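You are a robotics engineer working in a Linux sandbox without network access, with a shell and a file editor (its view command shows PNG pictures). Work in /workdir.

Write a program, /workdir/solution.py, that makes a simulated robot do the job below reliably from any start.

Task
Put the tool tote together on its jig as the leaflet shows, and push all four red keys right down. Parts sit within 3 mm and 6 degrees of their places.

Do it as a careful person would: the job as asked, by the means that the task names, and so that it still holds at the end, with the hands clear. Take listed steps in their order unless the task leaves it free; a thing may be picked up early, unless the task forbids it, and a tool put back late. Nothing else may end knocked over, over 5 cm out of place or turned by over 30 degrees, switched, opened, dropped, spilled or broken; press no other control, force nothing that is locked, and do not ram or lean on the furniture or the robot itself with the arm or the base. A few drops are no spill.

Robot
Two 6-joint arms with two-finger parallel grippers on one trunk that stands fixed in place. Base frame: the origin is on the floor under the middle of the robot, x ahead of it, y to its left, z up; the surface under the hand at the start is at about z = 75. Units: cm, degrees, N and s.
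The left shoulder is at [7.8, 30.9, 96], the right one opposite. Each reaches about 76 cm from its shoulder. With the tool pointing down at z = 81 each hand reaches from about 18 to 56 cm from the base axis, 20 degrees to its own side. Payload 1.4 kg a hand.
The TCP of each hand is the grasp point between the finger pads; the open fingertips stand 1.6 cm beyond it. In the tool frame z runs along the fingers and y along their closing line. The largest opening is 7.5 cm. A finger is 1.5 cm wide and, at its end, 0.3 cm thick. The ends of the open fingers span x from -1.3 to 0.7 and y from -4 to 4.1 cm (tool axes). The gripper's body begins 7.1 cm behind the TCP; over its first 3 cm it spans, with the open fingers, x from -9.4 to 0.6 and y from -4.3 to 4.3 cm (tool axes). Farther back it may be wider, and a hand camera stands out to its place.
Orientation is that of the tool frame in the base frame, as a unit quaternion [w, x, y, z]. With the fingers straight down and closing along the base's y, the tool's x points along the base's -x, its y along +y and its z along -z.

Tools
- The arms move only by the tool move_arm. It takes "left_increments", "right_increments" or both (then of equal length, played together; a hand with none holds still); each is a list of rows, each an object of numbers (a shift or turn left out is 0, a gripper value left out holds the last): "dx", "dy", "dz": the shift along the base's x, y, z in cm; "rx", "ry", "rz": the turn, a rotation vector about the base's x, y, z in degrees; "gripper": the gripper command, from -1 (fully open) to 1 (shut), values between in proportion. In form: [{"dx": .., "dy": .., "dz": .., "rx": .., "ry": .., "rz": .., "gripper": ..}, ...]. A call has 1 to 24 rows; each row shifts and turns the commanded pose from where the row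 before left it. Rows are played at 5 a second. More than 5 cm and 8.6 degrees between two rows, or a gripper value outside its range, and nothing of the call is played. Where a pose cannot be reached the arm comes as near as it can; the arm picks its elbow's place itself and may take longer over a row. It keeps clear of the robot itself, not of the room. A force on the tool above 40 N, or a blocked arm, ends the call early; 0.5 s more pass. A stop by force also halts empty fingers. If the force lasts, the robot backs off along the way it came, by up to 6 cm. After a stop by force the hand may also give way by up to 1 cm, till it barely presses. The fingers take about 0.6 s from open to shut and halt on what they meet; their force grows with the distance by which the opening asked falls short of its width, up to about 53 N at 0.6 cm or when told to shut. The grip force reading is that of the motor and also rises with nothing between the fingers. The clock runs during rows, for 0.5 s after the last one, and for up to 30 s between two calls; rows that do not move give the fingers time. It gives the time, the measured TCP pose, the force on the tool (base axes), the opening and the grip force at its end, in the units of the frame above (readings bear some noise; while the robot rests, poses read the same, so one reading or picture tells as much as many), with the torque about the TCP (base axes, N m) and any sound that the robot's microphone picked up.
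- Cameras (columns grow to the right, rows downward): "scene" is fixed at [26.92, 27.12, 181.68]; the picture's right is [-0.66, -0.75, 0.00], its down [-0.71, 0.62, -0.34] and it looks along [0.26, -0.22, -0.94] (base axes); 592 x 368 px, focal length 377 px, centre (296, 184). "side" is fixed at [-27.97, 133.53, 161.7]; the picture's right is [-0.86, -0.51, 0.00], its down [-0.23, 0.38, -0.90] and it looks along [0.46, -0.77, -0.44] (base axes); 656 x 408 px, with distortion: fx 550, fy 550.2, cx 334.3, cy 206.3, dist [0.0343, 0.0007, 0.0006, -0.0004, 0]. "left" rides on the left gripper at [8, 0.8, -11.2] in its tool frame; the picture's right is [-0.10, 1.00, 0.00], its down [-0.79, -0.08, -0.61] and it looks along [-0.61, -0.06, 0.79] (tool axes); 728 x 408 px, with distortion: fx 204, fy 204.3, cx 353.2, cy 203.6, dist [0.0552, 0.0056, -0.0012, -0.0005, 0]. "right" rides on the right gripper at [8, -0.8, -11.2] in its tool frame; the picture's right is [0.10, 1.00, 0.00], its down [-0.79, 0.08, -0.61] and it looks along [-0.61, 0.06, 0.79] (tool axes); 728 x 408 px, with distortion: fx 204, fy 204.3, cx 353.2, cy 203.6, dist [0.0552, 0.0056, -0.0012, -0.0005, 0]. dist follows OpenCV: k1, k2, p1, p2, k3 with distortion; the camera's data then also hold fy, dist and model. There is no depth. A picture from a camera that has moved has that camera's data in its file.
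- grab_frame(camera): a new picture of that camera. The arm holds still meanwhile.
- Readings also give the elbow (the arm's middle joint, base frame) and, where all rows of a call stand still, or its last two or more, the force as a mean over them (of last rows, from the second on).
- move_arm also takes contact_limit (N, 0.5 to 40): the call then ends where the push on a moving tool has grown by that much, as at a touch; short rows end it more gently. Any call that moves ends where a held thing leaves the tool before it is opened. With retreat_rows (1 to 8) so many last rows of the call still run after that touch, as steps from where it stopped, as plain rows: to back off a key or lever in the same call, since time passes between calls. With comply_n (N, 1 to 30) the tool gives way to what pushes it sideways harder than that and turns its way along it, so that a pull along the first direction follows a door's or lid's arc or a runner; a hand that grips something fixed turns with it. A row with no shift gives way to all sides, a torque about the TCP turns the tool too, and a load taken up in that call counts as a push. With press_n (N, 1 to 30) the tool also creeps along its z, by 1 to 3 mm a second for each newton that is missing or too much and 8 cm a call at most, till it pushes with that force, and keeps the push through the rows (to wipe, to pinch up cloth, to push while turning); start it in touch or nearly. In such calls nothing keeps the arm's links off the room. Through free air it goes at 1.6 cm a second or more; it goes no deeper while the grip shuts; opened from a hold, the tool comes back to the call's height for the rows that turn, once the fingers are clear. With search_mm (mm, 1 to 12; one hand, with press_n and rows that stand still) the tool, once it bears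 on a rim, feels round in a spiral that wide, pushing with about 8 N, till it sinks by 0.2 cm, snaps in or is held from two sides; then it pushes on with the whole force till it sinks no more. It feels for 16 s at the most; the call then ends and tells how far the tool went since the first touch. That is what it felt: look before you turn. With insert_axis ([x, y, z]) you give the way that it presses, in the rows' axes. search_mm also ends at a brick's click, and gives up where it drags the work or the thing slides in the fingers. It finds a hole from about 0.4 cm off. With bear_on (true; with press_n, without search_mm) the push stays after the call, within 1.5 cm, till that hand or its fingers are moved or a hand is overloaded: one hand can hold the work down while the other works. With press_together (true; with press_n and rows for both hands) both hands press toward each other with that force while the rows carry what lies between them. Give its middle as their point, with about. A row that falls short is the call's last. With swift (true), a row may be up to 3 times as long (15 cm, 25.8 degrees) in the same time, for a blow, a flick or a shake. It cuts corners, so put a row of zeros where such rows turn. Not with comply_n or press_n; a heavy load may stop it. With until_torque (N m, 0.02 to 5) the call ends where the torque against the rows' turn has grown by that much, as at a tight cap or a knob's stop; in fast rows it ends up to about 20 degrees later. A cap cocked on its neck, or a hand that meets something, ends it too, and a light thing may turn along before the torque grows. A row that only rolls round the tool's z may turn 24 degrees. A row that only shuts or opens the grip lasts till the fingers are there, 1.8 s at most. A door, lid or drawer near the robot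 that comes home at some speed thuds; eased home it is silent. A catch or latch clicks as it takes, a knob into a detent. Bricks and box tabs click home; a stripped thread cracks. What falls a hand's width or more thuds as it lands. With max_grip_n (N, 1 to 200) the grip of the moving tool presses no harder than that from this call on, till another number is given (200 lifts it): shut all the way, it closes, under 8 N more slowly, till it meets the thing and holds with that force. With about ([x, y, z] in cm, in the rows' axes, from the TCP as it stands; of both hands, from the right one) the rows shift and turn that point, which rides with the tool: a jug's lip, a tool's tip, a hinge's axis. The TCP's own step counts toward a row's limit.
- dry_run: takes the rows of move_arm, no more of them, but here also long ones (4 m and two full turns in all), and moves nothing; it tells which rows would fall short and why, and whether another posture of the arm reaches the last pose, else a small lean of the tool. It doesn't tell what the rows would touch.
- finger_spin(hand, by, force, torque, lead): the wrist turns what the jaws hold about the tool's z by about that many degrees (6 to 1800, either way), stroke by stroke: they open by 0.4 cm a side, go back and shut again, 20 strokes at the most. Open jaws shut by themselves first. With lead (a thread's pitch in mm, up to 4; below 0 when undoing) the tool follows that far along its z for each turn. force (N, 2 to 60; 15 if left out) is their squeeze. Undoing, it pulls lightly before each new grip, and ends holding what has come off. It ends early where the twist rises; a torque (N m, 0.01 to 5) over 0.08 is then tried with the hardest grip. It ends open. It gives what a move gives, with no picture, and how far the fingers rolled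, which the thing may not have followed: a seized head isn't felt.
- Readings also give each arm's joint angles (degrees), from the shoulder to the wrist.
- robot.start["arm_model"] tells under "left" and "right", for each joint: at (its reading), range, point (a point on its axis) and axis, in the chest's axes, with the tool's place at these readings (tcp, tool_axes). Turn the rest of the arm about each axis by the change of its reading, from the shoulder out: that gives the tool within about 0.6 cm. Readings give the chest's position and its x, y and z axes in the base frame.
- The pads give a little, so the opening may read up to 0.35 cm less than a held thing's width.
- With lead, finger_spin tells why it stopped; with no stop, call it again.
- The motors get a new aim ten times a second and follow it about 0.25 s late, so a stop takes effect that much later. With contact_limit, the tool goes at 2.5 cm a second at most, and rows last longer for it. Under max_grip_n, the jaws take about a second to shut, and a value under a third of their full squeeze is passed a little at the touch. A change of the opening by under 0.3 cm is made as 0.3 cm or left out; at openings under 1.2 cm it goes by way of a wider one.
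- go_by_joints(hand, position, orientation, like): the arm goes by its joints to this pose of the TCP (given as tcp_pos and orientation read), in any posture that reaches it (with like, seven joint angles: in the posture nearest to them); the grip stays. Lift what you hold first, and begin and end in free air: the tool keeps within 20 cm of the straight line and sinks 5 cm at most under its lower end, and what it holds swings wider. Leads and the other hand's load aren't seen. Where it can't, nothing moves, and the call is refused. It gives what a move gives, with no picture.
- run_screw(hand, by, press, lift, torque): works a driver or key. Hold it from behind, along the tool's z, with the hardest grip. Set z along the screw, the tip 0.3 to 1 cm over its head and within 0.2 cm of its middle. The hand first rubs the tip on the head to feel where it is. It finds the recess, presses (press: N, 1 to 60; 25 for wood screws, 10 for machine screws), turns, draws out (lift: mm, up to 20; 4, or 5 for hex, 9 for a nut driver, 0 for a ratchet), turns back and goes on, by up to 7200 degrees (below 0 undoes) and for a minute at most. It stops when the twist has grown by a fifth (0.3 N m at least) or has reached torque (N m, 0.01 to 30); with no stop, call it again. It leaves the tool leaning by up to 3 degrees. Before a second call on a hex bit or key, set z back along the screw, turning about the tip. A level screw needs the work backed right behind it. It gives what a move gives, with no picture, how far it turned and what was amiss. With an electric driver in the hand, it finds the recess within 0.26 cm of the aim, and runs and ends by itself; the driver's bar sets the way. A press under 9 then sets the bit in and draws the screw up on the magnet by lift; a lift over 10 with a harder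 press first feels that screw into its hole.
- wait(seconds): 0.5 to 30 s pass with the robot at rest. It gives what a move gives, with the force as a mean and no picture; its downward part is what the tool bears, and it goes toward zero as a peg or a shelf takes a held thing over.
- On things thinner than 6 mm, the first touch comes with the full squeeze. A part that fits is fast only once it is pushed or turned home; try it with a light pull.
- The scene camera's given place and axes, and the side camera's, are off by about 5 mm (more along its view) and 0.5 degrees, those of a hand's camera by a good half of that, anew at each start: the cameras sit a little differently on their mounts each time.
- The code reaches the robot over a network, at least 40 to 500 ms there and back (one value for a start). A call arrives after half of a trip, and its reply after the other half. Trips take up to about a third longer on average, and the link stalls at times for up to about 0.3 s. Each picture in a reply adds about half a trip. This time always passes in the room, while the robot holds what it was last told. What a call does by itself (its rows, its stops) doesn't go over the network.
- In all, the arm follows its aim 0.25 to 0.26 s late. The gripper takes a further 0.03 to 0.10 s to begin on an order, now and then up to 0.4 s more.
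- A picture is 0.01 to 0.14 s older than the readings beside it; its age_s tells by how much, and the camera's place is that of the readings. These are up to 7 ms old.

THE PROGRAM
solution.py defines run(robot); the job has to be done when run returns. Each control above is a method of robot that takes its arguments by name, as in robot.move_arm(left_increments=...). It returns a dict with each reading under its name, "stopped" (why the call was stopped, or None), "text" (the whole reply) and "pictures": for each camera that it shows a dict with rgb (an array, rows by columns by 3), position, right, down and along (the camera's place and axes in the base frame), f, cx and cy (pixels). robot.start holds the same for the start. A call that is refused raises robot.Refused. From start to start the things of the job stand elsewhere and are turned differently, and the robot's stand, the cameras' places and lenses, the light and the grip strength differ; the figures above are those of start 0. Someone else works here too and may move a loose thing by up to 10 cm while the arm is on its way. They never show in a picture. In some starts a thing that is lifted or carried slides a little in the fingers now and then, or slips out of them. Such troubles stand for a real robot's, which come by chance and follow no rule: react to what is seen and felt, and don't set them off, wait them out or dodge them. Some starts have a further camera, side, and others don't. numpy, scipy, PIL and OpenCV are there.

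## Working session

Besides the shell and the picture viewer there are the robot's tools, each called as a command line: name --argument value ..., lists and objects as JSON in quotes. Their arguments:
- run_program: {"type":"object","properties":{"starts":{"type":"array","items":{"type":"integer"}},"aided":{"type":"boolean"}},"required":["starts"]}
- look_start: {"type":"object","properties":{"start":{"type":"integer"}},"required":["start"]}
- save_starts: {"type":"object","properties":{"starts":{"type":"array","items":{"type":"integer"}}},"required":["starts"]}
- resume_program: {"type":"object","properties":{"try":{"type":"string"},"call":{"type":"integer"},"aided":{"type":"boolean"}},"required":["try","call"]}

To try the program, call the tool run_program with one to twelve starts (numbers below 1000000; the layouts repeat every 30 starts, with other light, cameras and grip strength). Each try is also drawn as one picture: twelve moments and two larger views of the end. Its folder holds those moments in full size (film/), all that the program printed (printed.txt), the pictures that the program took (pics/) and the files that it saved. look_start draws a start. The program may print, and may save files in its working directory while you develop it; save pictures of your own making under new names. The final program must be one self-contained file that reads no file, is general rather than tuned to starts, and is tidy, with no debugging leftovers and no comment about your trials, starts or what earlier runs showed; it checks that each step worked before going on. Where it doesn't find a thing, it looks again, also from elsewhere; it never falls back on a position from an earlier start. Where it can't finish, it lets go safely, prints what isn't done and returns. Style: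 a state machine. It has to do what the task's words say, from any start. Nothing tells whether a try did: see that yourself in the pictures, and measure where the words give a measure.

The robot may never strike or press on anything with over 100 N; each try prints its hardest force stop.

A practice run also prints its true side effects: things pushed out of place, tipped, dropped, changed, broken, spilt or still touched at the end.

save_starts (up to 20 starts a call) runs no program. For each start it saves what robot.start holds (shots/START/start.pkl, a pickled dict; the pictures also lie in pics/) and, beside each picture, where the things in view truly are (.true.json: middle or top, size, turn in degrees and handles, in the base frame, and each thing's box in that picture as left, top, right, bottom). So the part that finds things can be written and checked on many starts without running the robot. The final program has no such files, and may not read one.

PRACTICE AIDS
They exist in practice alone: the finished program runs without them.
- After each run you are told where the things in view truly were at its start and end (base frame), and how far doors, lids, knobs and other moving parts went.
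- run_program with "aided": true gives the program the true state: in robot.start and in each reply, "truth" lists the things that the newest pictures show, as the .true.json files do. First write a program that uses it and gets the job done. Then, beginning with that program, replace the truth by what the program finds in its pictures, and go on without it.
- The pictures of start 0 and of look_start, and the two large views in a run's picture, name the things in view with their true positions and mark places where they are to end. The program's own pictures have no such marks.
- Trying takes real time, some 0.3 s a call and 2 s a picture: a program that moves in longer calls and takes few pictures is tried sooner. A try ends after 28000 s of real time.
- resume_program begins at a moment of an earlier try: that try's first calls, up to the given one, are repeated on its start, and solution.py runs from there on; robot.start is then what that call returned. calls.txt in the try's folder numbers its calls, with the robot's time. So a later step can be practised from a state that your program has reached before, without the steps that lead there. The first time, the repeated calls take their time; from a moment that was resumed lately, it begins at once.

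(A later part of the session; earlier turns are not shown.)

```bash
cd /workdir && cat src/60_plan.py
```

```text
# ---------------------------------------------------------------- keeping clear of things

# Degrees by which an arm may swing across the robot's front to work down at the board.
MOST_SWING = 60


class Grasp(NamedTuple):
    """A way to take a part: the turn under which it is seen, the tool's pose on it, and the opening."""
    merit: float
    arm: Arm
    part: Body
    turn: np.ndarray
    hold: np.ndarray
    opening: float


def gripped_width(part, hold):
    hold = squared(hold)
    pads = carry(hold, np.array(list(itertools.product((-0.3, 0.15, 0.6), [0], (0.3, 0.65, 1.0, 1.4)))))
    return sum(20 - part.shape.cast(pads - 20 * way, np.tile(way, (len(pads), 1)))[0].min()
               for way in (hold[:3, 1], -hold[:3, 1]))


def backed_off(tool, distance):
    """The tool drawn back, half along its fingers and half upward."""
    back = Z - 0.7 * tool[:3, 2]
    return shift(np.multiply.outer(distance, back / np.linalg.norm(back))) @ tool


class Planner:
    """Checks and finds ways for a hand, and for what it carries, among the known bodies."""

    def __init__(self, world):
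        self.world, self.failed = world, []
        self.surroundings = [(Shape([box(17.5, 60, -90, 90, -BOARD_THICKNESS, 27)], "white", 50), SAME)]

    def arm_gaps(self, arm, angles, opening, ignore=(), load=None, more=()):
        """The least gap of the hand, its load and the forearm in each posture; the board may come nearer."""
        world = self.world
        points = hand_points(opening) if load is None else np.vstack([hand_points(opening), load])
        points = carry(arm.place(angles), points)
        joints = carry(arm.base, arm.joint_lines(angles)[0])
        limbs = np.concatenate([np.linspace(joints[..., k, :], joints[..., k + 1, :], 5, axis=-2) for k in (2, 3)], -2)
        more, ignore = [*more, *self.surroundings], [*ignore, world.fixed[0]]
        beside = (np.abs(points[..., :2] - BOARD_MIDDLE) - BOARD_REACH).max(-1)
        above = np.minimum(np.maximum(points[..., 2], beside), points[..., 2] + BOARD_THICKNESS)
        return np.min([world.gaps(points, ignore, 3.0, more).min(-1), above.min(-1) + 0.6,
                       world.gaps(limbs, ignore, 8.0, more).min(-1) - 5], axis=0)

    def in_the_way(self, arm, tools=()):
        """The solids of the other arm and its load, where it is and at further poses."""
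        other = self.world.other(arm)
        return [solid for tool in (other.pose, *tools) for solid in self.world.arm_solids(other, tool)
                + ([(other.held.shape, tool @ other.held.local)] if other.held else [])]

    def ladder(self, arm, foot, opening, load):
        """Postures that rise from a pose for as long as they stay clear, aslant if they must, and their gaps."""
        ladders = []
        for slant in (0 * Z, -0.3 * X, 0.3 * Y, -0.3 * Y, 0.3 * X, -foot[:3, 2]):
            rungs = arm.angles_for(shift(np.outer(np.arange(0, 26, 0.8), Z + slant)) @ foot)
            rungs = np.clip(rungs, np.minimum(arm.lowest, rungs[0]), np.maximum(arm.highest, rungs[0]))
            gaps = self.arm_gaps(arm, rungs, opening, load=load, more=self.in_the_way(arm))
            clear = np.minimum.accumulate(gaps) > min(gaps[0] - 0.2, 0.8)
            ladders.append((rungs[clear], gaps[clear]))
            if clear.all():
                break
        return max(ladders, key=lambda ladder: len(ladder[0]))

    def withdraw(self, arm):
        """Raises an empty hand off whatever it is at."""
        rungs = self.ladder(arm, arm.pose, arm.opening, np.zeros((0, 3)))[0][:6]
        if len(rungs) > 1:
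            arm.sweep(rungs, 0.8)

    def objection(self, arm, postures):
        """What the robot would have against running through some postures."""
        postures = postures[np.unique(np.linspace(0, len(postures) - 1, 22).round().astype(int))]
        text = arm.robot.dry_run(**{arm.name + "_increments": arm.rows(postures, (99, 180))})["text"]
        return text if "would meet" in text else ""

    def crossings(self):
        """Heights at which to cross over, each with two bends to the path and the gap to keep: the plainest first."""
        levels, random = (-9, 3, 6, 9, 12, 15, 18, 21, 25, 30), np.random.default_rng(0)
        yield from ((level, np.zeros((2, 6)), 1.8) for level in levels)
        for k in range(300):
            bends = random.normal(size=(2, 6)) * [[1], [0.5]] * (12, 20, 20, 20, 12, 12) * min(0.4 + k / 100, 1.5) * DEG
            yield random.choice(levels), bends, 1.8 if k < 150 else 1.0

    def travel(self, arm, goal, opening=None):
        """Takes the hand to a pose by the lowest way that is clear: up, across by the joints, and down."""
        if arm.room(arm.angles_for(goal)) < -3:
            raise Setback(f"the {arm.name} arm cannot reach that far")
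        load = carry(arm.held.local, arm.held.shape.outline) if arm.held else np.zeros((0, 3))
        widest, more, objections = max(arm.opening, opening or 0), self.in_the_way(arm), 0
        ladders = [self.ladder(arm, arm.pose, arm.opening, load), self.ladder(arm, goal, opening or arm.opening, load)]
        levels = [carry(arm.place(rungs), np.vstack([hand_points(widest), load]))[..., 2].min(1) for rungs, _ in ladders]
        for level, bends, margin in self.crossings():
            (up, up_gaps), (down, down_gaps) = [[column[:np.sum(heights < level) + 1] for column in ladder]
                                                for ladder, heights in zip(ladders, levels)]
            ends = np.array([up[-1], down[-1]])
            shares = np.linspace(0, 1, int((np.ptp(ends, axis=0).max() + 3 * np.abs(bends).max()) / (2 * DEG)) + 2)
            across = np.c_[1 - shares, shares] @ ends + np.sin(np.outer(shares, (np.pi, 2 * np.pi))) @ bends
            across = np.clip(across, np.minimum(arm.lowest, ends.min(0)), np.maximum(arm.highest, ends.max(0)))
            gaps = self.arm_gaps(arm, across, widest, load=load, more=more)
            if gaps.min() > margin and objections < 20:
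                if not self.objection(arm, np.vstack([up[::3], across, down[::-3]])):
                    break
                objections += 1
        else:
            raise Setback(f"no clear way for the {arm.name} arm")
        for leg, gaps, width in ((up, up_gaps, None), (across, gaps, opening), (down[::-1], down_gaps, None)):
            if len(leg) > 1:
                arm.sweep(leg, 2.6 if gaps.min() > 1.5 else 1.3, width)

    def shown(self, arm, spots, tools, margin):
        """For each pose of an open hand, which spots lie within its picture and not behind its fingers."""
        eye, hand = arm.mount[:3, 3], self.world.hand_solids(arm, SAME, OPEN - margin / 25)
        free = np.isinf(cast(hand, eye, (carry(inverse(tools), spots) - eye).reshape(-1, 3))[0])
        return free.reshape(len(tools), -1) & arm.lens.contains(arm.lens.project(spots, tools @ arm.mount), margin)

    def vantage(self, arm, spots, toward, distance, busy=()):
        """A pose from which the camera sees the spots, as nearly as it can from the given side and
        distance, and clear of the poses that the other hand is about to take."""
        world, other = self.world, self.world.other(arm)
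        tools = np.array([tool_at((0, 0, 0), heading, lean)
                          for heading in range(-90, 91, 15) for lean in range(-12, 61, 12)])
        sights = np.array([(across, -up, 1) for across in (-0.9, -0.45, 0, 0.45, 0.9) for up in (0.15, 0.55)])
        sights /= np.linalg.norm(sights, axis=1, keepdims=True)
        cameras, scales = tools @ arm.mount, np.array([1, 1.25, 1.55])[:, None, None]
        lines = sights @ np.swapaxes(cameras[:, :3, :3], 1, 2)
        eyes = spots.mean(0) - distance * scales[..., None] * lines
        tools = (shift(eyes - cameras[:, None, :3, 3]) @ tools[:, None]).reshape(-1, 4, 4)
        eyes, angles = eyes.reshape(-1, 3), arm.angles_for(tools)
        costs = np.arccos(np.clip(-lines @ toward / np.linalg.norm(toward), -1, 1)) + 0.6 * (scales - sights[:, 2])
        costs = costs.ravel() + 4 * (1 - self.shown(arm, spots, tools, 25).mean(1))
        costs += 0.08 * np.linalg.norm(angles - arm.angles, axis=1)
        order = np.argsort(costs)
        order = order[arm.room(angles[order]) > 3]
        more = self.in_the_way(arm, busy) if len(busy) else []
        solids = [body.solid for body in world.bodies] + (world.arm_solids(other) if len(busy) else [])
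        for batch in np.array_split(order, len(order) // 150 + 1):
            batch = batch[world.gaps(carry(tools[batch], hand_points(OPEN)[::11]), more=more + self.surroundings).min(1) > 2.5]
            if not len(batch):
                continue
            sight = (spots - eyes[batch, None]).reshape(-1, 3)
            far = np.linalg.norm(sight, axis=1)
            hidden = cast(solids, np.repeat(eyes[batch], len(spots), 0), sight / far[:, None])[0] < far - 0.3
            hidden = hidden.reshape(len(batch), -1).mean(1)
            for k in np.argsort(costs[batch] + 3 * hidden)[:25]:
                if hidden[k] < 0.6 and self.arm_gaps(arm, angles[batch[k]], OPEN, more=more) > 2.2:
                    if not len(busy) or self.arms_pass(arm, angles[batch[k]], busy):
                        return tools[batch[k]]
        return None

    def arms_pass(self, arm, angles, busy):
        """Whether the robot lets an arm take a posture, with room to spare, and the other one its poses."""
        other = self.world.other(arm)
        postures = np.vstack([other.angles, other.angles_for(busy)])
        forearms = [np.linspace(*np.moveaxis(which.joint_lines(at)[0][..., 2:4, :], -2, 0), 8).reshape(-1, 3)
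                    for which, at in ((arm, angles), (other, postures))]
        if cKDTree(forearms[0]).query(forearms[1])[0].min() < 20:
            return False
        own = arm.rows(np.linspace(arm.angles, angles + (3 * DEG * -arm.sign, 0, 0, 0, 0, 0), 8), (99, 180))
        theirs = other.rows(postures, (99, 180))
        reply = arm.robot.dry_run(**{arm.name + "_increments": own + [{}] * len(theirs),
                                     other.name + "_increments": [{}] * len(own) + theirs})
        return "other arm" not in reply["text"]

    def approach(self, part, hold):
        """How far the hand must back off from a hold to be clear of the part."""
        distances = np.arange(2, 9, 0.5)
        tips = carry(inverse(part.pose) @ backed_off(part.pose @ hold, distances), hand_points(0.0)[:40])
        clear = part.shape.distance(tips.reshape(-1, 3)).reshape(len(distances), -1).min(1) > 0.9
        return distances[np.argmax(clear)]

    def merit(self, arm, tools, opening, ignore):
        """From 0 to 1 by how easily the hand gets to these poses; below 0 if it does not."""
        angles = arm.angles_for(tools)
        room = (min(arm.room(angles).min(), MOST_SWING + (arm.sign * angles[..., 0]).min() / DEG) + 2) / 10
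        return room if room < 0 else min(room, (self.arm_gaps(arm, angles, opening, ignore).min() - 0.1) / 0.6, 1)

    def grasps(self, arm, part, holds, place=None):
        """The ways to take a part where it is, or at another place, with one of the holds; the best first."""
        found = []
        for (rank, hold), turn in itertools.product(enumerate(holds), KINDS[part.name].turns):
            tool = (part.pose if place is None else place) @ turn @ hold
            if tool[2, 2] > -0.4 or abs(tool[2, 1]) > 0.6 or arm.room(arm.angles_for(tool)) < -2:
                continue
            for slack, loss in ((2.2, 0), (1.4, 0.1), (0.8, 0.3)):
                opening = round(gripped_width(part, hold) + slack, 1)
                if not 0 < opening <= OPEN or part.shape.distance(carry(hold, hand_points(opening))).min() < 0.18:
                    break
                merit = self.merit(arm, backed_off(tool, np.linspace(0, self.approach(part, hold), 4)), opening, [part])
                loss += 0.3 * sum(np.abs(apart(tool, other) / spread(1.5, 12)).max() < 1 for other in self.failed)
                if merit > 0:
                    found.append(Grasp(merit - loss - 0.2 * rank / len(holds), arm, part, turn, hold, opening))
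                if merit > 0.85:
                    break
            if sum(grasp.merit > 0.85 for grasp in found) > 7:
                break
        return sorted(found, key=lambda grasp: -grasp.merit)

    def free_places(self, part, sign):
        """Poses on free stretches of the board, the handiest for the arm on that side first."""
        rest = KINDS[part.name].rests[0]
        if part.name == "key":
            spots = [(x, y + 3 * sign) for x in (-13, -16.5) for y in (0, -5, 5, -10, 10)]
            headings = [-90 - sign * angle for angle in (20, -5, 50, 90, -45, 135, -90, 180)]
        elif part.name == "handle":
            spots, headings = [(-2, 41), (-4, 39), (-1, 43), (-14.5, 8), (-17, 8), (-15, 0)], (0, 90, 70, 110)
        else:
            rest, spots, headings = SAME, [(-13, y * sign) for y in (8, 0, -8, 14)], (0, 180, 90, -90)
        for heading, spot in itertools.product(headings, spots):
            place = shift(*spot, 0) @ spin("z", heading * DEG) @ rest
            points = carry(place, part.shape.outline)
            if (np.abs(points[:, :2] - BOARD_MIDDLE) < BOARD_REACH).all() and \
                    self.world.gaps(points, [part, self.world.fixed[0]]).min() > (2.5 if part.name == "key" else 1.2):
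                yield place

    def setting_down(self, arm, part, hold, place, tilts):
        """The pose in which a hand can leave a part at a place, tilted about its length if it is to roll over."""
        for turn, tilt in itertools.product(KINDS[part.name].turns, tilts):
            goal = place @ turn @ spin("z" if part.name == "key" else "x", tilt * DEG)
            goal = shift(0, 0, -carry(goal, part.shape.points)[:, 2].min()) @ goal
            tools = backed_off(goal @ hold, np.array([0, 2, 4]))
            if tools[0, 2, 2] < -0.4 and self.merit(arm, tools, gripped_width(part, hold) + 0.8, [part]) > 0.4:
                return goal
        return None

    def relay(self, part, arm, holds):
        """A grasp on a part, and where to set it down so that the arm can then take it with one of the holds;
        failing that, so that it lies in the open and better turned."""
        lifts = [grasp for mover in self.world.arms for grasp in self.grasps(mover, part, KINDS[part.name].lifts or holds)]
        places = list(self.free_places(part, arm.sign)) if lifts else []
        handy = list(itertools.islice((place for place in places if any(
            grasp.merit > 0.6 for grasp in self.grasps(arm, part, holds, place))), 16))
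        tilts = (48, -48) if abs(part.pose[2, gripped_axis(holds[0])]) > 0.7 else (0,)
        plans = []
        for choice, loss in ((handy, 0), (places, 0.4)):
            for grasp in sorted(lifts, key=lambda grasp: -grasp.merit):
                if plans and grasp.merit - loss < plans[-1][0].merit:
                    break
                goals = (self.setting_down(grasp.arm, part, squared(grasp.hold), place, tilts) for place in choice)
                goal = next((goal for goal in goals if goal is not None), None)
                if goal is not None:
                    plans.append((grasp._replace(merit=grasp.merit - loss), goal))
        return plans[-1] if plans else None

    def plan(self, parts, arm, holds):
        """The best grasps on the parts, each with None, or with the place to set the part down at first."""
        plans = [(grasp, None) for part in parts for grasp in self.grasps(arm, part, holds)[:1]]
        if not any(grasp.merit > 0.55 for grasp, _ in plans):
            plans += filter(None, (self.relay(part, arm, holds) for part in parts))
        return plans

    def obstacles(self, slot, shape):
        """The loose parts that lie where a part has to pass to get into its slot."""
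        frames = np.concatenate([between(a, b, np.linspace(0, 1, 12)) for a, b in zip(slot.way, slot.way[1:])])
        swept = carry(frames, shape.outline).reshape(-1, 3)
        return [part for part in self.world.parts if part.known and not part.slot and not slot.has_taken(part)
                and part.shape.distance(carry(inverse(part.pose), swept)).min() < 0.7]
```

```bash
cd /workdir && cat src/70_skills.py
```

```text
# ---------------------------------------------------------------- looking, taking and putting down

SEIZED = spread((0.05, 0.04, 0.05), (0.5, 0.5, 0.7))
SLIP = spread((0.06, 0.01, 0.06), (0.2, 0.8, 0.3))
SLID = spread((0.5, 0.02, 0.5), (0.3, 6, 0.5))
NUDGED = spread((0.25, 0.25, 0.03), (0.7, 0.7, 4))
JOSTLED = spread((0.02, 0.02, 0.005), (0.15, 0.05, 0.1))


def top_of(part):
    """Points spread over the upper half of a part."""
    spots = carry(part.pose, np.array(list(itertools.product(*np.linspace(part.shape.low, part.shape.high, 3).T))))
    return spots[spots[:, 2] > spots[:, 2].mean() + 0.2]


def upright_at(part):
    return shift(centre_of(part)[:3, 3])


def sway(*shifts):
    """Two small shifts to wiggle a part by."""
    return np.c_[np.array(shifts), np.zeros((2, 3))]


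def rock(pivot, *turns):
    """Two small turns about a point to wiggle a part by."""
    return np.c_[np.cross(pivot, turns), np.array(turns)]


class Handling:
    """Single actions of the hands, each checked by the cameras."""

    def __init__(self, world):
        self.world, self.planner, self.observer = world, Planner(world), None

    def park(self, arm):
        if np.abs(arm.angles - arm.parked()).max() > 5 * DEG:
            self.planner.travel(arm, arm.place(arm.parked()))

    def go(self, arm, goal, opening=None):
        """Travels with one arm, once the other is out of the way."""
        self.observer = None
        with contextlib.suppress(Setback):
            self.park(self.world.other(arm))
        self.planner.travel(arm, goal, opening)

    def post_observer(self, arm, tools, spots, toward, distance):
        """Brings the idle hand to where its camera sees the other one at work."""
        observer = self.world.other(arm)
        tool = self.planner.vantage(observer, np.array(spots, float), np.array(toward), distance, tools)
        self.observer = None
        if tool is not None:
            with contextlib.suppress(Setback):
                self.planner.travel(observer, tool, OPEN)
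                self.observer = observer

    def find(self, arm, view, part, near=None):
        """Looks for a part in a picture, and keeps the pose whose silhouette and edges agree best."""
        world, part.known = self.world, False
        before, outcomes = world.save(), []
        for place, merit in Finder(world, arm, view, part).candidates(near):
            world.assume(part, place, np.minimum(unrest(place, part.shape), spread(0.4, 10)), place)
            world.absorb(arm, view)
            outcomes.append((merit + 0.7 * view.shares.get(part, 0), world.save(), view.shares))
            world.restore(before)
        if outcomes:
            _, best, view.shares = max(outcomes, key=lambda outcome: outcome[0])
            world.restore(best)
        view.pose = arm.camera
        return part.known

    def observe(self, arm, fingers=False):
        """Looks, forgets loose parts that are gone from their places, and finds lost ones."""
        view = self.world.look(arm, fingers)
        if view.fit < POOR_FIT:
            return view
        for part in self.world.parts[1:]:
            if part.known and not part.holder and not part.slot and np.linalg.norm(part.pose[:3, 3] - view.pose[:3, 3]) < 35:
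                presence = self.world.presence(arm, view, part)
                part.known = presence is None or presence > 0.35 or view.shares.get(part, 0) > 0.5
        for kind in KINDS:
            lost = [part for part in self.world.parts if part.name == kind and not part.known]
            while lost and self.find(arm, view, lost[0]):
                lost.pop(0)
        return view

    def look_at(self, arm, spots, toward, distance):
        tool = self.planner.vantage(arm, spots, toward, distance)
        if tool is not None:
            self.go(arm, tool, OPEN)
        return self.observe(arm)

    def review(self, arm):
        """Draws an empty hand back, and looks at what it has left behind."""
        with contextlib.suppress(Setback):
            self.planner.withdraw(arm)
        return [self.observe(eye) for eye in (arm, self.observer) if eye]

    def inspect(self, arm, part):
        """Looks closely at a loose part from above and works out anew how it lies, until all of it is in view."""
        for toward in (Z, Z - 0.4 * X, Z + 0.4 * Y):
            middle, spots = centre_of(part)[:3, 3], top_of(part)
            tool = self.planner.vantage(arm, spots, toward, 15 + 0.25 * np.ptp(spots, axis=0).max())
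            if tool is None:
                continue
            self.go(arm, tool, OPEN)
            part.known = False
            view = self.world.look(arm)
            if not self.find(arm, view, part, middle):
                raise Setback(f"a {part.name} is no longer where it was")
            if self.planner.shown(arm, top_of(part), arm.pose[None], 6).all() and view.shares.get(part, 0) > 0.6:
                return

    def confirm(self, arm, part):
        """Makes sure that a part still is where the hand is going."""
        before = part.pose
        self.world.loosen([part], 0.1 * NUDGED, upright_at(part))
        view = self.observe(arm)
        if not part.known or np.abs(apart(part.pose, before) / spread(1.0, 20)).max() > 1:
            raise Setback(f"a {part.name} is no longer where it was")
        return view

    def take(self, grasp):
        _, arm, part, turn, hold, opening = grasp
        self.world.relabel(part, turn)
        self.planner.failed.append(part.pose @ hold)
        self.go(arm, backed_off(part.pose @ hold, self.planner.approach(part, hold)), opening)
        self.confirm(arm, part)
        arm.settle(backed_off(part.pose @ hold, self.planner.approach(part, hold)), 0.2, 1.5, tries=2)
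        arm.slide(part.pose @ hold, 0.8)
        self.confirm(arm, part)
        arm.settle(part.pose @ hold, 0.1, 1.0, CONTACT[:3, 3], 3)
        arm.grip(0)
        if abs(arm.opening - gripped_width(part, hold) + 0.1) > 0.3:
            arm.grip(opening)
            self.world.loosen([part], NUDGED, upright_at(part))
            raise Setback(f"the fingers did not close on the {part.name}")
        self.world.assume(part, arm.pose @ inverse(squared(inverse(part.pose) @ arm.pose)), SEIZED, arm.pose @ CONTACT, arm)
        arm.held, arm.width = part, arm.opening
        self.planner.failed.pop()

    def pick(self, grasp):
        self.take(grasp)
        grasp.arm.slide(shift(0, 0, 2.2) @ grasp.arm.pose, 0.6)
        self.watch(grasp.arm)

    def has_lost(self, arm):
        """Whether the part has slipped out of the fingers; if so, it counts as lost near the hand."""
        part = arm.held
        if part and arm.opening < arm.width - 0.5:
            part.local = part.pose
            arm.held, part.holder, part.known = None, None, False
        return part is not arm.held

    def watch(self, arm):
        """Measures how the part sits in the fingers."""
        part = arm.held
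        if self.has_lost(arm):
            raise Setback(f"the {part.name} slipped out of the fingers")
        for fitted in self.world.parts:
            if fitted.slot:
                self.world.loosen([fitted], JOSTLED)
        self.world.loosen([part], SLIP * (1 if self.observer else 0.3), arm.pose @ CONTACT)
        view = self.observe(self.observer or arm)
        if self.observer or part.name == "key":
            self.world.recapture(self.observer or arm, view, part, SLID, arm.pose @ CONTACT)
        if self.observer:
            self.observe(arm)

    def offset(self, arm, goal, spot=(0, 0, 0)):
        """What is left to go for a spot of the held part: shift and turn."""
        return apart(goal @ shift(spot), arm.held.pose @ shift(spot))

    def move(self, arm, goal, pace=0.8, touching=False):
        arm.slide(goal @ inverse(arm.held.local), pace, touching)

    def bring(self, arm, goal, shifts, turns=0.7, spot=(0, 0, 0)):
        """Brings the held part to a pose in free air, until the pictures show it there."""
        for _ in range(3):
            local = arm.held.local
            arm.settle(goal @ inverse(local), shifts, turns, carry(local, np.array([spot]))[0])
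            self.watch(arm)
            if (np.abs(self.offset(arm, goal, spot)) < 1.3 * spread(shifts, turns)).all():
                return True
        return False

    def stroke(self, arm, start, end, spot, force, wiggle=None):
        """Moves the held part from one pose to another, while in touch, and wiggles a spot of it if asked."""
        count = 12 if wiggle is not None else rows_for([start, end], 0.25) + 1
        frames = between(start, end, np.minimum(np.arange(1, count + 1) / (count - 1), 1))
        if wiggle is not None:
            phase = np.arange(1, count + 1) / count * 2 * np.pi
            steps = np.outer(np.sin(2 * phase), wiggle[0]) + np.outer(np.sin(3 * phase), wiggle[1])
            frames = twist(steps) @ frames
        path = arm.angles_for(frames @ inverse(arm.held.local))
        arm.follow(path, True, lead=arm.give(path, force, carry(arm.held.local, np.array([spot]))[0]))

    def insert(self, arm, slot, aside, spot, depth, stride, most, wiggle):
        """Slides the held part into a slot until a spot of it is within a depth of its place, or it sticks or strays.

        Where it sticks, the push grows up to the most and the part is wiggled.
        """
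        goal, way = shift(aside) @ slot.goal, slot.inward
        force, left = 0.0, self.offset(arm, goal, spot)[:3] @ way
        while left > depth and force <= most and slot.astray(arm.held) < 1.3:
            step = min(left - depth + 0.15, stride)
            self.stroke(arm, shift(-left * way) @ goal, shift((step - left) * way) @ goal, spot, force * way,
                        wiggle * min(0.8 + 0.2 * force, 1.6) if force else None)
            before, left = left, self.offset(arm, goal, spot)[:3] @ way
            force = max(force - 1.0, 0) if before - left > 0.4 * step else force + 1.0

    def let_go(self, arm, slack=1.2):
        part = arm.held
        arm.grip(arm.width + slack)
        self.world.assume(part, part.pose, spread(0.15, 2), upright_at(part))
        arm.held = None

    def set_down(self, arm, place):
        part = arm.held
        self.go(arm, shift(0, 0, 1.5) @ place @ inverse(part.local))
        self.watch(arm)
        self.bring(arm, shift(0, 0, 0.6) @ place, 0.25, 2)
        self.move(arm, shift(0, 0, -0.05) @ place, touching=True)
        self.let_go(arm, 0.8)
        self.planner.withdraw(arm)

    def press(self, arm, tool, spot, direction, forces):
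        """Pushes with the shut fingertips, from a pose in touch, with one force after the other."""
        angles = arm.angles_for(tool)
        leads = np.array([arm.give(angles, force * direction, spot) for force in forces])
        arm.follow(np.tile(angles, (len(forces), 1)), True, lead=leads)
```

```bash
cd /workdir && cat src/80_job.py; cat dev/dbg.py
```

```text
# ---------------------------------------------------------------- the job

# Setbacks that are borne for one part.
PATIENCE = 10
SEARCH_SPOTS = np.array([(-5, 28), (-15, 28), (-13, 14), (-3, 41), (-15, 42), (8, 41), (7, 25), (0, 17), (-14, 0),
                         (0, 0), (10, 8), (10, -10), (-12, -16), (2, -20), (-12, -34), (4, -36)])


def kit():
    """The bottom, the parts that stand in the jig's holders, and the loose ones."""
    end, side, divider, key = end_shape(), side_shape(), divider_shape(), key_shape()
    return [Body("bottom", bottom_shape(), SAME),
            Body("end", end, shift(5, 22.2, 0)), Body("end", end, shift(5, -22.2, 0) @ HALF_TURN),
            Body("side", side, shift(0, -30, 0)), Body("side", side, shift(0, -36, 0) @ HALF_TURN),
            Body("divider", divider, shift(5, 29, 0)), Body("divider", divider, shift(5, 34.5, 0)),
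            Body("handle", handle_shape()), *(Body("key", key) for _ in range(4))]


class Job:
    """The state machine: each state is a method that returns the next one."""

    def __init__(self, robot):
        self.robot = robot
        self.world = World([Body(name, shape, shift(*place, 0)) for name, shape, place in jig_shapes()], kit())
        first = 6 * len(self.world.parts)
        self.world.arms = [Arm(robot, "left", SAME, first), Arm(robot, "right", SAME, first + len(Arm.DOUBT))]
        self.hands = Handling(self.world)
        self.planner = self.hands.planner
        self.slots = leaflet()
        self.slot = self.slots[0]
        self.slot.part, self.world.parts[0].slot = self.world.parts[0], self.slot
        self.place, self.inspected, self.views = None, None, []

    @property
    def arm(self):
        return self.world.arms[self.slot.sign < 0]

    @property
    def carrier(self):
        return next((arm for arm in self.world.arms if arm.held), None)

    def step(self, state):
        try:
            return state()
        except (Setback, self.robot.Refused) as trouble:
            print(f"{self.slot.label}, {state.__name__}: {trouble}")
            self.slot.setbacks += 1
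            if state == self.finish:
                return None
            if state == self.give_up:
                return self.finish
            if self.slot.setbacks > PATIENCE:
                return self.give_up
            return state if state in (self.find_jig, self.survey) else self.recover

    # -------- finding things

    def find_jig(self):
        for arm in self.world.arms:
            arm.sweep(np.linspace(arm.angles, arm.parked(), 5))
        cameras = [name for name in ("scene", "side") if name in self.robot.start["pictures"]]
        camera = cameras[self.slot.setbacks % len(cameras)]
        base, match = self.world.find_jig(View(self.robot.grab_frame(camera=camera)["pictures"][camera]))
        if match < 0.3:
            raise Setback("the jig is not to be seen")
        for arm in self.world.arms:
            arm.base = base
            arm.refresh()
        for part in self.world.parts[:7]:
            self.world.loosen([part], spread((0.15, 0.06, 0.01), (0.3, 0.1, 0.4)))
        return self.survey

    def survey(self):
        """Looks the board over, which also tells how each arm differs from its readings."""
        left, right = self.world.arms
        for arm, place, heading, lean in ((right, (-9, -26, 19), 0, 10), (right, (-9, -12, 18), 20, 15),
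                                          (left, (-9, 15, 19), -15, 12), (left, (-9, 35, 19), 0, 10)):
            self.hands.go(arm, tool_at(place, heading, lean))
            self.world.look(arm, fingers=True)
        self.hands.observe(left)
        for place, heading, lean in (((-4, 26, 19), -50, 14), ((-7, 19, 18), 0, 10)):
            self.hands.go(left, tool_at(place, heading, lean))
            self.hands.observe(left)
        return self.next_slot

    def next_slot(self):
        empty = [slot for slot in self.slots if slot.part is None]
        if not empty:
            return self.check_tote
        self.slot = empty[0]
        return self.fetch if all(part.known for part in self.world.parts) else self.search

    def search(self):
        """Looks for lost parts all over the board, beginning where they were last."""
        last = next(part for part in self.world.parts if not part.known).pose[:2, 3]
        toward = (Z, Z - 0.4 * X, Z + 0.4 * Y, Z - 0.4 * Y)[self.slot.setbacks % 4]
        for spot in sorted(SEARCH_SPOTS, key=lambda spot: np.linalg.norm(spot - last) * last.any()):
            spots = np.array([(*spot, 1)]) + 4 * np.array([X, Y, -X, -Y, 0 * Z])
            self.hands.look_at(self.world.arms[spot[1] < -5], spots, toward, 22)
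            if all(part.known for part in self.world.parts):
                break
        return self.fetch

    # -------- fetching a part

    def holds_for(self, slot):
        arm = self.world.arms[slot.sign < 0]
        return [hold for hold in slot.holds
                if self.planner.merit(arm, shift(slot.offsets) @ slot.nominal @ hold, 0.0, self.world.parts) > 0] or slot.holds

    def fetch(self):
        slot, arm = self.slot, self.arm
        parts = [part for part in self.world.parts if part.name == slot.kind and part.known and not part.slot]
        if not parts:
            raise Setback(f"no {slot.kind} is to be seen")
        if any(map(slot.has_taken, parts)):
            return self.regrip
        obstacles = self.planner.obstacles(slot, parts[0].shape)
        if obstacles:
            later = next(other for other in self.slots if other.kind == obstacles[0].name and other.part is None)
            plans = [self.planner.relay(obstacles[0], self.world.arms[later.sign < 0], self.holds_for(later))]
        else:
            plans = self.planner.plan(parts, arm, self.holds_for(slot))
        if not any(plans):
            self.hands.inspect(self.world.arms[0], (obstacles or parts)[slot.setbacks % len(obstacles or parts)])
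            raise Setback(f"no way to take the {(obstacles or parts)[0].name}")
        grasp, self.place = max(plans, key=lambda plan: plan[0].merit + 0.3 * (plan[0].part is self.inspected))
        if grasp.part is not self.inspected and (slot.setbacks or grasp.part.name in ("key", "handle")):
            self.hands.inspect(grasp.arm, grasp.part)
            self.inspected = grasp.part
            return self.fetch
        self.inspected = None
        self.hands.pick(grasp)
        return self.carry_over if self.place is None else self.relay

    def relay(self):
        self.hands.set_down(self.carrier, self.place)
        self.slot.relays += 1
        if self.slot.relays > PATIENCE:
            raise Setback("the part keeps lying badly")
        return self.fetch

    def regrip(self):
        """Takes hold again of a part that is partly in."""
        slot = self.slot
        part = next(part for part in self.world.parts if part.name == slot.kind and not part.slot and slot.has_taken(part))
        holds = self.holds_for(slot)
        if slot.kind == "handle":
            holds = [hold for hold in HANDLE_END_HOLDS if self.planner.merit(self.arm, slot.goal @ hold, 3.0, [part]) > 0.5]
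        grasp = next((grasp for grasp in self.planner.grasps(self.arm, part, holds) if np.allclose(grasp.turn, SAME)), None)
        if grasp is None:
            raise Setback(f"no way to take the {part.name} again")
        self.hands.take(grasp)
        self.place = None
        return self.fitting()

    def carry_over(self):
        self.hands.go(self.arm, self.slot.way[0] @ inverse(self.arm.held.local))
        return self.fitting()

    # -------- fitting it

    def fitting(self):
        by_its_end = self.slot.kind == "handle" and inverse(self.arm.held.local)[0, 3] > 11
        return self.push_handle if by_its_end else getattr(self, "fit_" + self.slot.kind)

    def post_observer(self, spots, toward, distance, way=None):
        tools = (self.slot.way if way is None else way) @ inverse(self.arm.held.local)
        self.hands.post_observer(self.arm, tools, spots, toward, distance)
        self.hands.watch(self.arm)

    def line_up(self, offset, shifts, turns, spot):
        """Brings the part to the mouth of its slot, unless it is in already."""
        if not self.slot.has_taken(self.arm.held):
            self.hands.bring(self.arm, shift(offset) @ self.slot.goal, shifts, turns, spot)

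    def drive(self, depths, spot, stride, wiggle, aside=(0, 0, 0)):
        """Slides the part in, and checks at each depth short of its place that it has got there."""
        hands, arm, slot = self.hands, self.arm, self.slot
        for depth in depths:
            for attempt in range(2):
                most = 3 + slot.has_taken(arm.held) * min(3 * attempt + slot.setbacks, 6)
                hands.insert(arm, slot, aside, spot, depth, stride, most, wiggle)
                hands.watch(arm)
                if slot.astray(arm.held) > 1:
                    raise Setback(f"the {slot.kind} has missed the way in")
                if hands.offset(arm, slot.goal, spot)[:3] @ slot.inward < depth + 0.15:
                    break
            else:
                raise Setback(f"the {slot.kind} does not go in")

    def fit_end(self):
        s, mortise = self.slot.sign, (0, 0, 3.1)
        self.post_observer([(x, 15.2 * s, z) for x in (-4, 0, 4) for z in (4, 9)], (-0.4, -s, 0.7), 20)
        self.line_up((0, 5.6 * s, 0.4), 0.15, 1, mortise)
        self.line_up((0, 5.3 * s, 0.06), (0.08, 0.15, 0.06), 0.7, mortise)
        self.drive((FITS["end"].entry, 2.0, 0.05), mortise, 0.7, sway(0.2 * X, 0.15 * Z), 0.05 * Z)
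        return self.release

    def fit_key(self):
        s, level, tip, wiggle = self.slot.sign, self.slot.nominal[2, 3], (0, 0, -2.6), sway(0.15 * X, 0.15 * Y)
        self.post_observer([(-0.6, y * s, level + z) for y in (11.7, 12.7) for z in (0.7, 2, 3.4)], (-1, 0.25 * s, 0.5), 17)
        self.line_up((0, 0.15 * s, 3.2), (0.1, 0.1, 0.15), 1.2, tip)
        self.drive([FITS["key"].entry], tip, 0.7, wiggle)
        self.hands.insert(self.arm, self.slot, 0 * Z, tip, 0.1, 0.7, 4, wiggle)
        self.hands.watch(self.arm)
        return self.release

    def fit_side(self):
        """The side is lowered askew into the open top of the left groove, and pushed against that groove's floor.

        That leaves room to swing it into the right one."""
        hands, arm, slot, middle = self.hands, self.arm, self.slot, (0, 0, 0)
        s, wiggle = np.sign(slot.nominal[0, 3]), sway(0.1 * X, 0.15 * Y)
        self.post_observer([(5 * s, y, z) for y in (-10, 9.9) for z in (12.5, 15)], (-1, 0.15, 0.7), 20)
        for y in (0.25, 0.35, 0.18, 0.45):
            stands_out = max(-s * hands.offset(arm, slot.goal, (x, 0, 0))[0] for x in (-10, 10))
            if slot.has_taken(arm.held) and (stands_out < 0.3 or slot.short_by(arm.held) < 6):
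                break
            askew = shift(0.75 * s, 0, 0) @ slot.goal @ spin("z", 3.2 * s * DEG)
            hands.bring(arm, shift(0, -y, 8.7) @ askew, (0.12, 0.1, 0.25), 0.6)
            way = [arm.held.pose, shift(0, -y, 7.15) @ askew, shift(0, y, 7.1) @ askew,
                   shift(-0.2 * s, y, 7.1) @ slot.goal, shift(-0.2 * s, y / 2, 6.5) @ slot.goal]
            for start, end in zip(way, way[1:]):
                hands.stroke(arm, start, end, middle, 0 * Z)
        self.drive([5.9], middle, 0.6, wiggle, -0.15 * s * X)
        self.drive((3, 0.05), middle, 0.8, wiggle)
        return self.release

    def fit_divider(self):
        y, middle = self.slot.nominal[1, 3], (0, 0, 0)
        self.post_observer([(x, y, z) for x in (-4.6, 4.6) for z in (9, 11)], (-1, -0.3, 1), 18)
        self.line_up((0, 0, 5.4), (0.08, 0.05, 0.15), 0.5, middle)
        self.drive((FITS["divider"].entry, 0.05), middle, 0.6, sway(0.1 * X, 0.2 * Y))
        return self.release

    def fit_handle(self):
        """Feeds the handle through the left end, as far as a hold at its middle allows."""
        tip, wiggle = (-15, 0, 0), sway(0.2 * X, 0.2 * Z)
        self.post_observer([(x, y, HANDLE_Z + z) for x, z in ((-1.2, 0), (0, 0.9)) for y in (12, 14, 17)], (-1, 0.3, 0.5), 20)
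        self.line_up((0, 27, 0), (0.1, 0.2, 0.1), 0.7, tip)
        self.drive([FITS["handle"].entry], tip, 0.7, wiggle)
        self.drive((18, 13.2 - inverse(self.arm.held.local @ inverse(CONTACT))[0, 3]), tip, 1.5, wiggle)
        self.hands.let_go(self.arm)
        self.hands.review(self.arm)
        return self.regrip

    def push_handle(self):
        tip, wiggle = (-15, 0, 0), rock((0, END_Y, HANDLE_Z), 0.9 * DEG * X, 0.9 * DEG * Z)
        self.post_observer([(x, y, HANDLE_Z + z) for x, z in ((-1.2, 0), (0, 0.9)) for y in (-9.9, -8, -5)],
                           (-1, 0.3, 0.7), 18, shift(np.outer((12, 0), Y)) @ self.slot.goal)
        if self.slot.short_by(self.arm.held) > 3.7:
            self.drive([5.9], tip, 1.5, wiggle)
            self.hands.bring(self.arm, shift(0, 5.6, 0) @ self.slot.goal, (0.12, 0.3, 0.12), 1.5, tip)
        self.drive((3.5, 0.03), tip, 0.7, wiggle)
        return self.release

    def release(self):
        slot, part = self.slot, self.arm.held
        rest = shift(-max(slot.short_by(part) - 0.1, 0) * slot.inward) @ slot.goal
        self.hands.let_go(self.arm)
        self.world.assume(part, rest, FITS[slot.kind].slack, shift(rest[:3, 3]))
        part.slot, slot.part = slot, part
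        self.views = self.hands.review(self.arm)
        return self.seat_key if part.name == "key" else self.check_fit

    def seat_key(self):
        """Pushes the key right down with the shut fingertips."""
        hands, arm, key, s = self.hands, self.arm, self.slot.part, self.slot.sign
        if not self.slot.has_taken(key):
            return self.check_fit
        corner, top = np.array([-0.4, 0, 1.5]), carry(key.pose, np.array([(0, 0, 2.6)]))[0]
        tools = [tool_at(top + (0, (1.15 * np.cos(lean * DEG) - 0.6) * s, 0), -90 * s, lean, 180) @ shift(-corner)
                 for lean in (8, 15, 22, 30, 40)]
        tool = max(tools, key=lambda tool: min(arm.room(arm.angles_for(shift(0, 0, 1.5) @ tool)), 2))
        arm.grip(0)
        hands.go(arm, shift(0, 0.3 * s, 2.2) @ tool)
        hands.observe(arm)
        arm.settle(shift(0, 0, 0.5) @ tool, 0.08, 1, corner)
        hands.observe(arm)
        hands.press(arm, tool, corner, -Z, min(12 + 6 * self.slot.setbacks, 30) * np.array([0, 0.2, 0.4, 0.7, 1, 1, 1, 0.6, 0.3, 0]))
        self.world.loosen([key], spread((0.02, 0.02, 0.3), 0.5))
        self.views += hands.review(arm)
        return self.check_fit

    # -------- checking and making good

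    def check_fit(self):
        """The part that was let go must show in its place; if it does not, it is looked at from closer by."""
        slot, part = self.slot, self.slot.part
        for toward in (Z - X, Z - X + slot.sign * Y, None):
            shows = any(view.shares.get(part, 0) > 0.42 for view in self.views)
            if shows and slot.is_met():
                return self.next_slot
            if toward is not None:
                self.world.loosen([part], spread(0.15, 1))
                self.views = [self.hands.look_at(self.arm, top_of(part), toward, 14 + 0.3 * np.ptp(top_of(part), axis=0).max())]
        slot.part, part.slot, part.known = None, None, shows
        raise Setback(f"the {slot.label} is not in its place")

    def check_tote(self):
        for part in self.world.parts:
            self.world.loosen([part], spread(0.05, 0.5))
        for arm in self.world.arms:
            spots = np.array(list(itertools.product((-5, 5), np.array([0, 13]) * arm.sign, (6, 15))))
            self.hands.look_at(arm, spots, Z - X + arm.sign * Y, 24)
        raised = [slot for slot in self.slots if slot.kind == "key" and not slot.is_met() and slot.setbacks < 2]
        if not raised:
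            return self.finish
        self.slot = raised[0]
        self.slot.part.slot = self.slot.part = None
        raise Setback("it has come up")

    def recover(self):
        """Goes on from what the hands hold and the cameras show."""
        hands, slot, arm = self.hands, self.slot, self.carrier
        if arm is None or hands.has_lost(arm):
            for arm in self.world.arms:
                if carry(arm.pose, hand_points(arm.opening))[:, 2].min() < 16:
                    hands.review(arm)
            if slot.part is None or not slot.hosts:
                return self.next_slot
            return self.seat_key if slot.kind == "key" and slot.setbacks < 4 else self.check_fit
        hands.watch(arm)
        if self.place is not None:
            self.place = self.resting_place(arm)
            return self.relay
        if slot.is_near(arm.held):
            if slot.has_taken(arm.held) or slot.setbacks % 4 < 3:
                return self.fitting()
            hands.move(arm, slot.way[-2])
        if slot.setbacks % 4 < 3:
            return self.carry_over
        self.place = self.resting_place(arm)
        return self.relay

    def resting_place(self, arm):
        places = (self.planner.setting_down(arm, arm.held, inverse(arm.held.local), place, (0, 48, -48))
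                  for place in self.planner.free_places(arm.held, arm.sign))
        place = next((place for place in places if place is not None), None)
        if place is None:
            raise Setback(f"no place to put the {arm.held.name} down")
        return place

    def give_up(self):
        arm = self.carrier
        if arm and not self.hands.has_lost(arm) and not self.slot.has_taken(arm.held):
            self.hands.set_down(arm, self.resting_place(arm))
        return self.finish

    def finish(self):
        if self.carrier:
            self.hands.let_go(self.carrier)
        undone = [slot.label for slot in self.slots[1:] if slot.part is None or not slot.is_met()]
        print("Not done: " + ", ".join(undone) if undone else "The tote is together, with all four keys down.")
        for arm in 2 * self.world.arms:
            with contextlib.suppress(Setback):
                self.hands.park(arm)
        return None


def run(robot):
    job = Job(robot)
    state = job.find_jig
    while state:
        state = job.step(state)
"""dev harness: logging, overlays, checkpoints"""
import sys,os,pickle,time,copy
sys.path.insert(0,'/workdir/dev')
import tote
from tote import *
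np.set_printoptions(precision=2,suppress=True,linewidth=220)
class Proxy:
    def __init__(s,robot): s.r=robot; s.start=robot.start; s.Refused=robot.Refused; s.n=0; s.truth=robot.start.get('truth'); s.pic=None; s.B=s.hold=s.job=None; s.t=0; s.last=None
    def __getattr__(s,k):
        if k.startswith('__'): raise AttributeError(k)
        def f(**kw):
            s.n+=1; r=getattr(s.r,k)(**kw)
            if r.get('truth'): s.truth=r['truth']
            if k=='grab_frame': s.pic=r['pictures'][kw['camera']]
            elif k!='dry_run': s.t=r.get('t',s.t); s.last=r
            if k=='dry_run' and 'would meet' in r['text']: log(' dry',r['text'][:120])
            if k not in ('grab_frame','dry_run') and (r['stopped'] or 'out of reach' in r['text'] or 'ound' in r['text'] or 'heard' in r['text']): log('!!',r['stopped'],[l for l in r['text'].split('\n') if not l.startswith(('left_','right_','chest','t:','truth'))][:4])
            return r
        return f
    def __reduce__(s): return (Dummy,())
class Dummy: pass
P=None
def log(*a):
    with open('log.txt','a') as f: print(f'[{P.n if P else 0}]',*a,file=f)
def overlay(world,arm,v,sc=1,rgb=None):
    rgb=np.clip(v.smooth-12,0,255) if rgb is None else rgb
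    im=cv2.resize((255*(rgb[:,:,::-1]/255.)**.7).astype(np.uint8),None,fx=sc,fy=sc,interpolation=cv2.INTER_CUBIC)
    so=world.solids(arm); wh,k,X_,u,n=v.edges(so,range(len(so)-1))
    for x,i in zip(((u+.5)*sc-.5).round().astype(int),wh):
        c=(0,255,0) if i>=len(world.fixed) else (255,255,0)
        im[x[1]:x[1]+1+(sc>1),x[0]:x[0]+1+(sc>1)]=c
    return np.ascontiguousarray(im[::-1,::-1])
_look=World.look; NL=[0]
def look(s,arm,*a,**k):
    os.makedirs('L',exist_ok=True); t=time.process_time(); pre=s.save(); pre=(pre[0].astype(np.float64),[{k_:(v_ if not isinstance(v_,(Body,Arm,Shape,Proxy)) else ('ref',(s.parts+s.arms).index(v_)) if v_ in s.parts+s.arms else 'keep') for k_,v_ in d.items()} for d in pre[1]])
    v=_look(s,arm,*a,**k); dt=time.process_time()-t
    post=s.save(); post=(post[0],[{k_:(v_ if not isinstance(v_,(Body,Arm,Shape,Proxy)) else ('ref',(s.parts+s.arms).index(v_)) if v_ in s.parts+s.arms else 'keep') for k_,v_ in d.items()} for d in post[1]])
    pic=dict(P.pic); rgb=pic.pop('rgb'); pic['png']=cv2.imencode('.png',rgb,[cv2.IMWRITE_PNG_COMPRESSION,1])[1]
    pickle.dump(dict(pre=pre,post=post,pic=pic,arm=arm.name,args=(a,k),truth=P.truth,cam=v.pose),open(f'L/{P.n:04d}.pkl','wb'))
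    if not os.path.exists('L/world.pkl'): pickle.dump(s,open('L/world.pkl','wb'))
    log('look',arm.name,'fit %.2f'%v.fit,'%.1fs'%dt,' '.join('%s:%.2f'%(b.name,q) for b,q in v.shares.items() if q is not None and b.block is not None))
    return v
def install(robot):
    global P
    P=Proxy(robot); World.look=look; return P
def load(run,n,which='post',w=None):
    w=w or pickle.load(open(f'{run}/L/world.pkl','rb')); d=pickle.load(open(f'{run}/L/{int(n):04d}.pkl','rb')); th=w.parts+w.arms
    w.cov=d[which][0]
    for t,st in zip(th,d[which][1]):
        for k,v in st.items():
            if isinstance(v,str) and v=='keep': continue
            setattr(t,k,th[v[1]] if isinstance(v,tuple) and len(v)==2 and isinstance(v[0],str) and v[0]=='ref' else v)
    pic=d['pic']; pic['rgb']=cv2.imdecode(pic['png'],1); v=View(pic); v.rgb=pic['rgb']; arm=[a for a in w.arms if a.name==d['arm']][0]; v.pose=arm.camera
    class Rb:
        def grab_frame(s,camera): return dict(pictures={camera:pic})
    arm.robot=Rb()
    return w,arm,v,d

# ---- job harness
def fmt(T):
    r=Rotation.from_matrix(T[:3,:3]).as_rotvec()/DEG
    return '(%.2f %.2f %.2f)'%tuple(T[:3,3])
def d6(d): return '(%.2f %.2f %.2f | %.1f %.1f %.1f)'%tuple(d/spread(1,1))
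NAMES={'tote end':'end','tote side':'side','tote divider':'divider','tote handle':'handle','tenon key':'key','tote bottom':'bottom'}
def versus(part):
    if not P.truth or P.B is None: return ''
    c=centre_of(part)[:3,3]; ts=[t for t in P.truth if NAMES.get(t['name'])==part.name]
    if not ts: return ''
    t=min(ts,key=lambda t:np.linalg.norm(np.array(t['centre'])-P.B-c)); p=np.array(t['centre'])-P.B
    return 'true(%.1f %.1f %.1f y%.0f t%.0f) est-true(%.2f %.2f %.2f)'%(*p,t['yaw'],t['tilt'],*(c-p))
def trace(cls,name,after):
    f=getattr(cls,name)
    def g(s,*a,**k):
        r=f(s,*a,**k); after(s,r,*a,**k); return r
    setattr(cls,name,g)
def traces():
    def slide(s,r,goal,pace=0,touching=False): log(' slide',s.name[0],'T' if touching else '','to',fmt(goal),'miss',d6(s.miss(goal)),'F',s.force.round(0))
    trace(Arm,'slide',slide)
    trace(Arm,'grip',lambda s,r,o:log(' grip',s.name[0],o,'->',s.opening))
    trace(Planner,'travel',lambda s,r,arm,goal,o=None:log(' travel',arm.name[0],fmt(goal),'miss',d6(arm.miss(goal)),'room %.0f'%arm.room(arm.angles)))
    def watch(s,r,arm,o=None):
        p=arm.held; J=P.job
        log(' watch',p.name,'at',d6(apart(p.pose,J.slot.goal)),'inhand',d6(apart(inverse(CONTACT)@p.local@(inverse(p.local) if P.hold is None else P.hold)@CONTACT,SAME)),versus(p))
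    trace(Handling,'watch',watch)
    def take(s,r,g): P.hold=squared(g.hold); log(' took',g.arm.name,g.part.name,'merit %.2f'%g.merit,'open',g.opening,[i for i,h in enumerate(KINDS[g.part.name].lifts) if h is g.hold])
    trace(Handling,'take',take)
    tote.print=lambda *a:(log('##',*a),print(*a))
    trace(Handling,'stroke',lambda s,r,arm,a,b,spot,force=0,wiggle=None:log(' stroke f',np.round(force,1),'W' if wiggle is not None else '','to',d6(apart(b@shift(spot),P.job.slot.goal@shift(spot)))[:18],'at',d6(-s.offset(arm,P.job.slot.goal,spot)),'F',arm.force.round(0)))
    trace(Handling,'press',lambda s,r,arm,tool,spot,d,f:log(' press',f,'miss',d6(arm.miss(tool,spot)),'F',arm.force.round(0),P.job.slot.part and versus(P.job.slot.part)))
    trace(Handling,'post_observer',lambda s,r,*a:log(' observer',s.observer and fmt(s.observer.camera)))
    def follow(s,r,*a,**k):
        with open('K.pkl','ab') as f: pickle.dump((s.name,s.angles,s.aim,s.force,P.last[s.name+'_ft_torque'],s.side,s.bias,s.held and s.held.name,a[1:],a[0]),f)
    trace(Arm,'follow',follow)
    trace(World,'recapture',lambda s,r,arm,v,p,*a:(r or v.shares.get(p,1)<.65) and log(' recapture',arm.name,p.name,r,'%.2f'%v.shares.get(p,-1)))
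    trace(Handling,'confirm',lambda s,r,arm,p:log(' confirm',p.name,fmt(p.pose),versus(p)))
    trace(Handling,'find',lambda s,r,arm,v,p,near=None:r and log(' find',p.name,fmt(p.pose),p.pose[2,:3],'yaw %.0f'%np.degrees(np.arctan2(*(-p.pose[1::-1,2] if p.name=='key' else p.pose[1::-1,0]))),versus(p)))
def drive(robot,resume=None,stop=None):
    import traceback
    rb=install(robot); traces(); os.makedirs('C',exist_ok=True)
    if resume:
        import glob
        job,name,rb.n,B=pickle.load(open(glob.glob(f'/workdir/runs/{resume[0]}*/C/{resume[1]:04d}*.pkl')[0],'rb')); job.robot=rb
        if B is not None: rb.B=B
        for a in job.world.arms:
            a.robot=rb
            if not hasattr(a,'lens'): a.lens=Lens(pickle.load(open('/workdir/shots/0/start.pkl','rb'))['pictures'][a.name])
        fresh=leaflet()
        for a,b in zip(job.slots,fresh): a.offsets,a.holds,a.nominal,a.relays=b.offsets,b.holds,b.nominal,0
        state=getattr(job,name)
        rb.start=dict(pickle.load(open('/workdir/shots/0/start.pkl','rb')),truth=rb.truth); rb.start['pictures'].pop('side',0); f2=Job(rb)
        for a,b in ((job,f2),(job.planner,f2.planner),(job.hands,f2.hands),(job.world,f2.world),*zip(job.slots,f2.slots),*zip(job.world.arms,f2.world.arms),*zip(job.world.parts,f2.world.parts)):
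            for k,v in vars(b).items():
                if not hasattr(a,k) or k=='shape': setattr(a,k,v)
    else:
        job=Job(rb); state=job.find_jig
        e=[t for t in rb.truth or [] if t['name']=='tote end']
        if len({tuple(t['centre']) for t in e})==2: rb.B=np.array([e[0]['centre'][0]-5,np.mean(list({t['centre'][1] for t in e})),76.1])
    rb.job=job
    try:
        while state:
            log('==',state.__name__,job.slot and job.slot.label,'t=%.0f'%rb.t,*([d6(apart(job.slot.part.pose,job.slot.nominal)),versus(job.slot.part)] if job.slot and job.slot.part else []))
            pickle.dump((job,state.__name__,rb.n,getattr(rb,'B',None)),open(f'C/{rb.n:04d}.pkl','wb'))
            if stop and stop(job,state.__name__): break
            state=job.step(state) if hasattr(job,'step') else state()
    except Exception: log(traceback.format_exc()); print(traceback.format_exc()[-600:])
    return job
```

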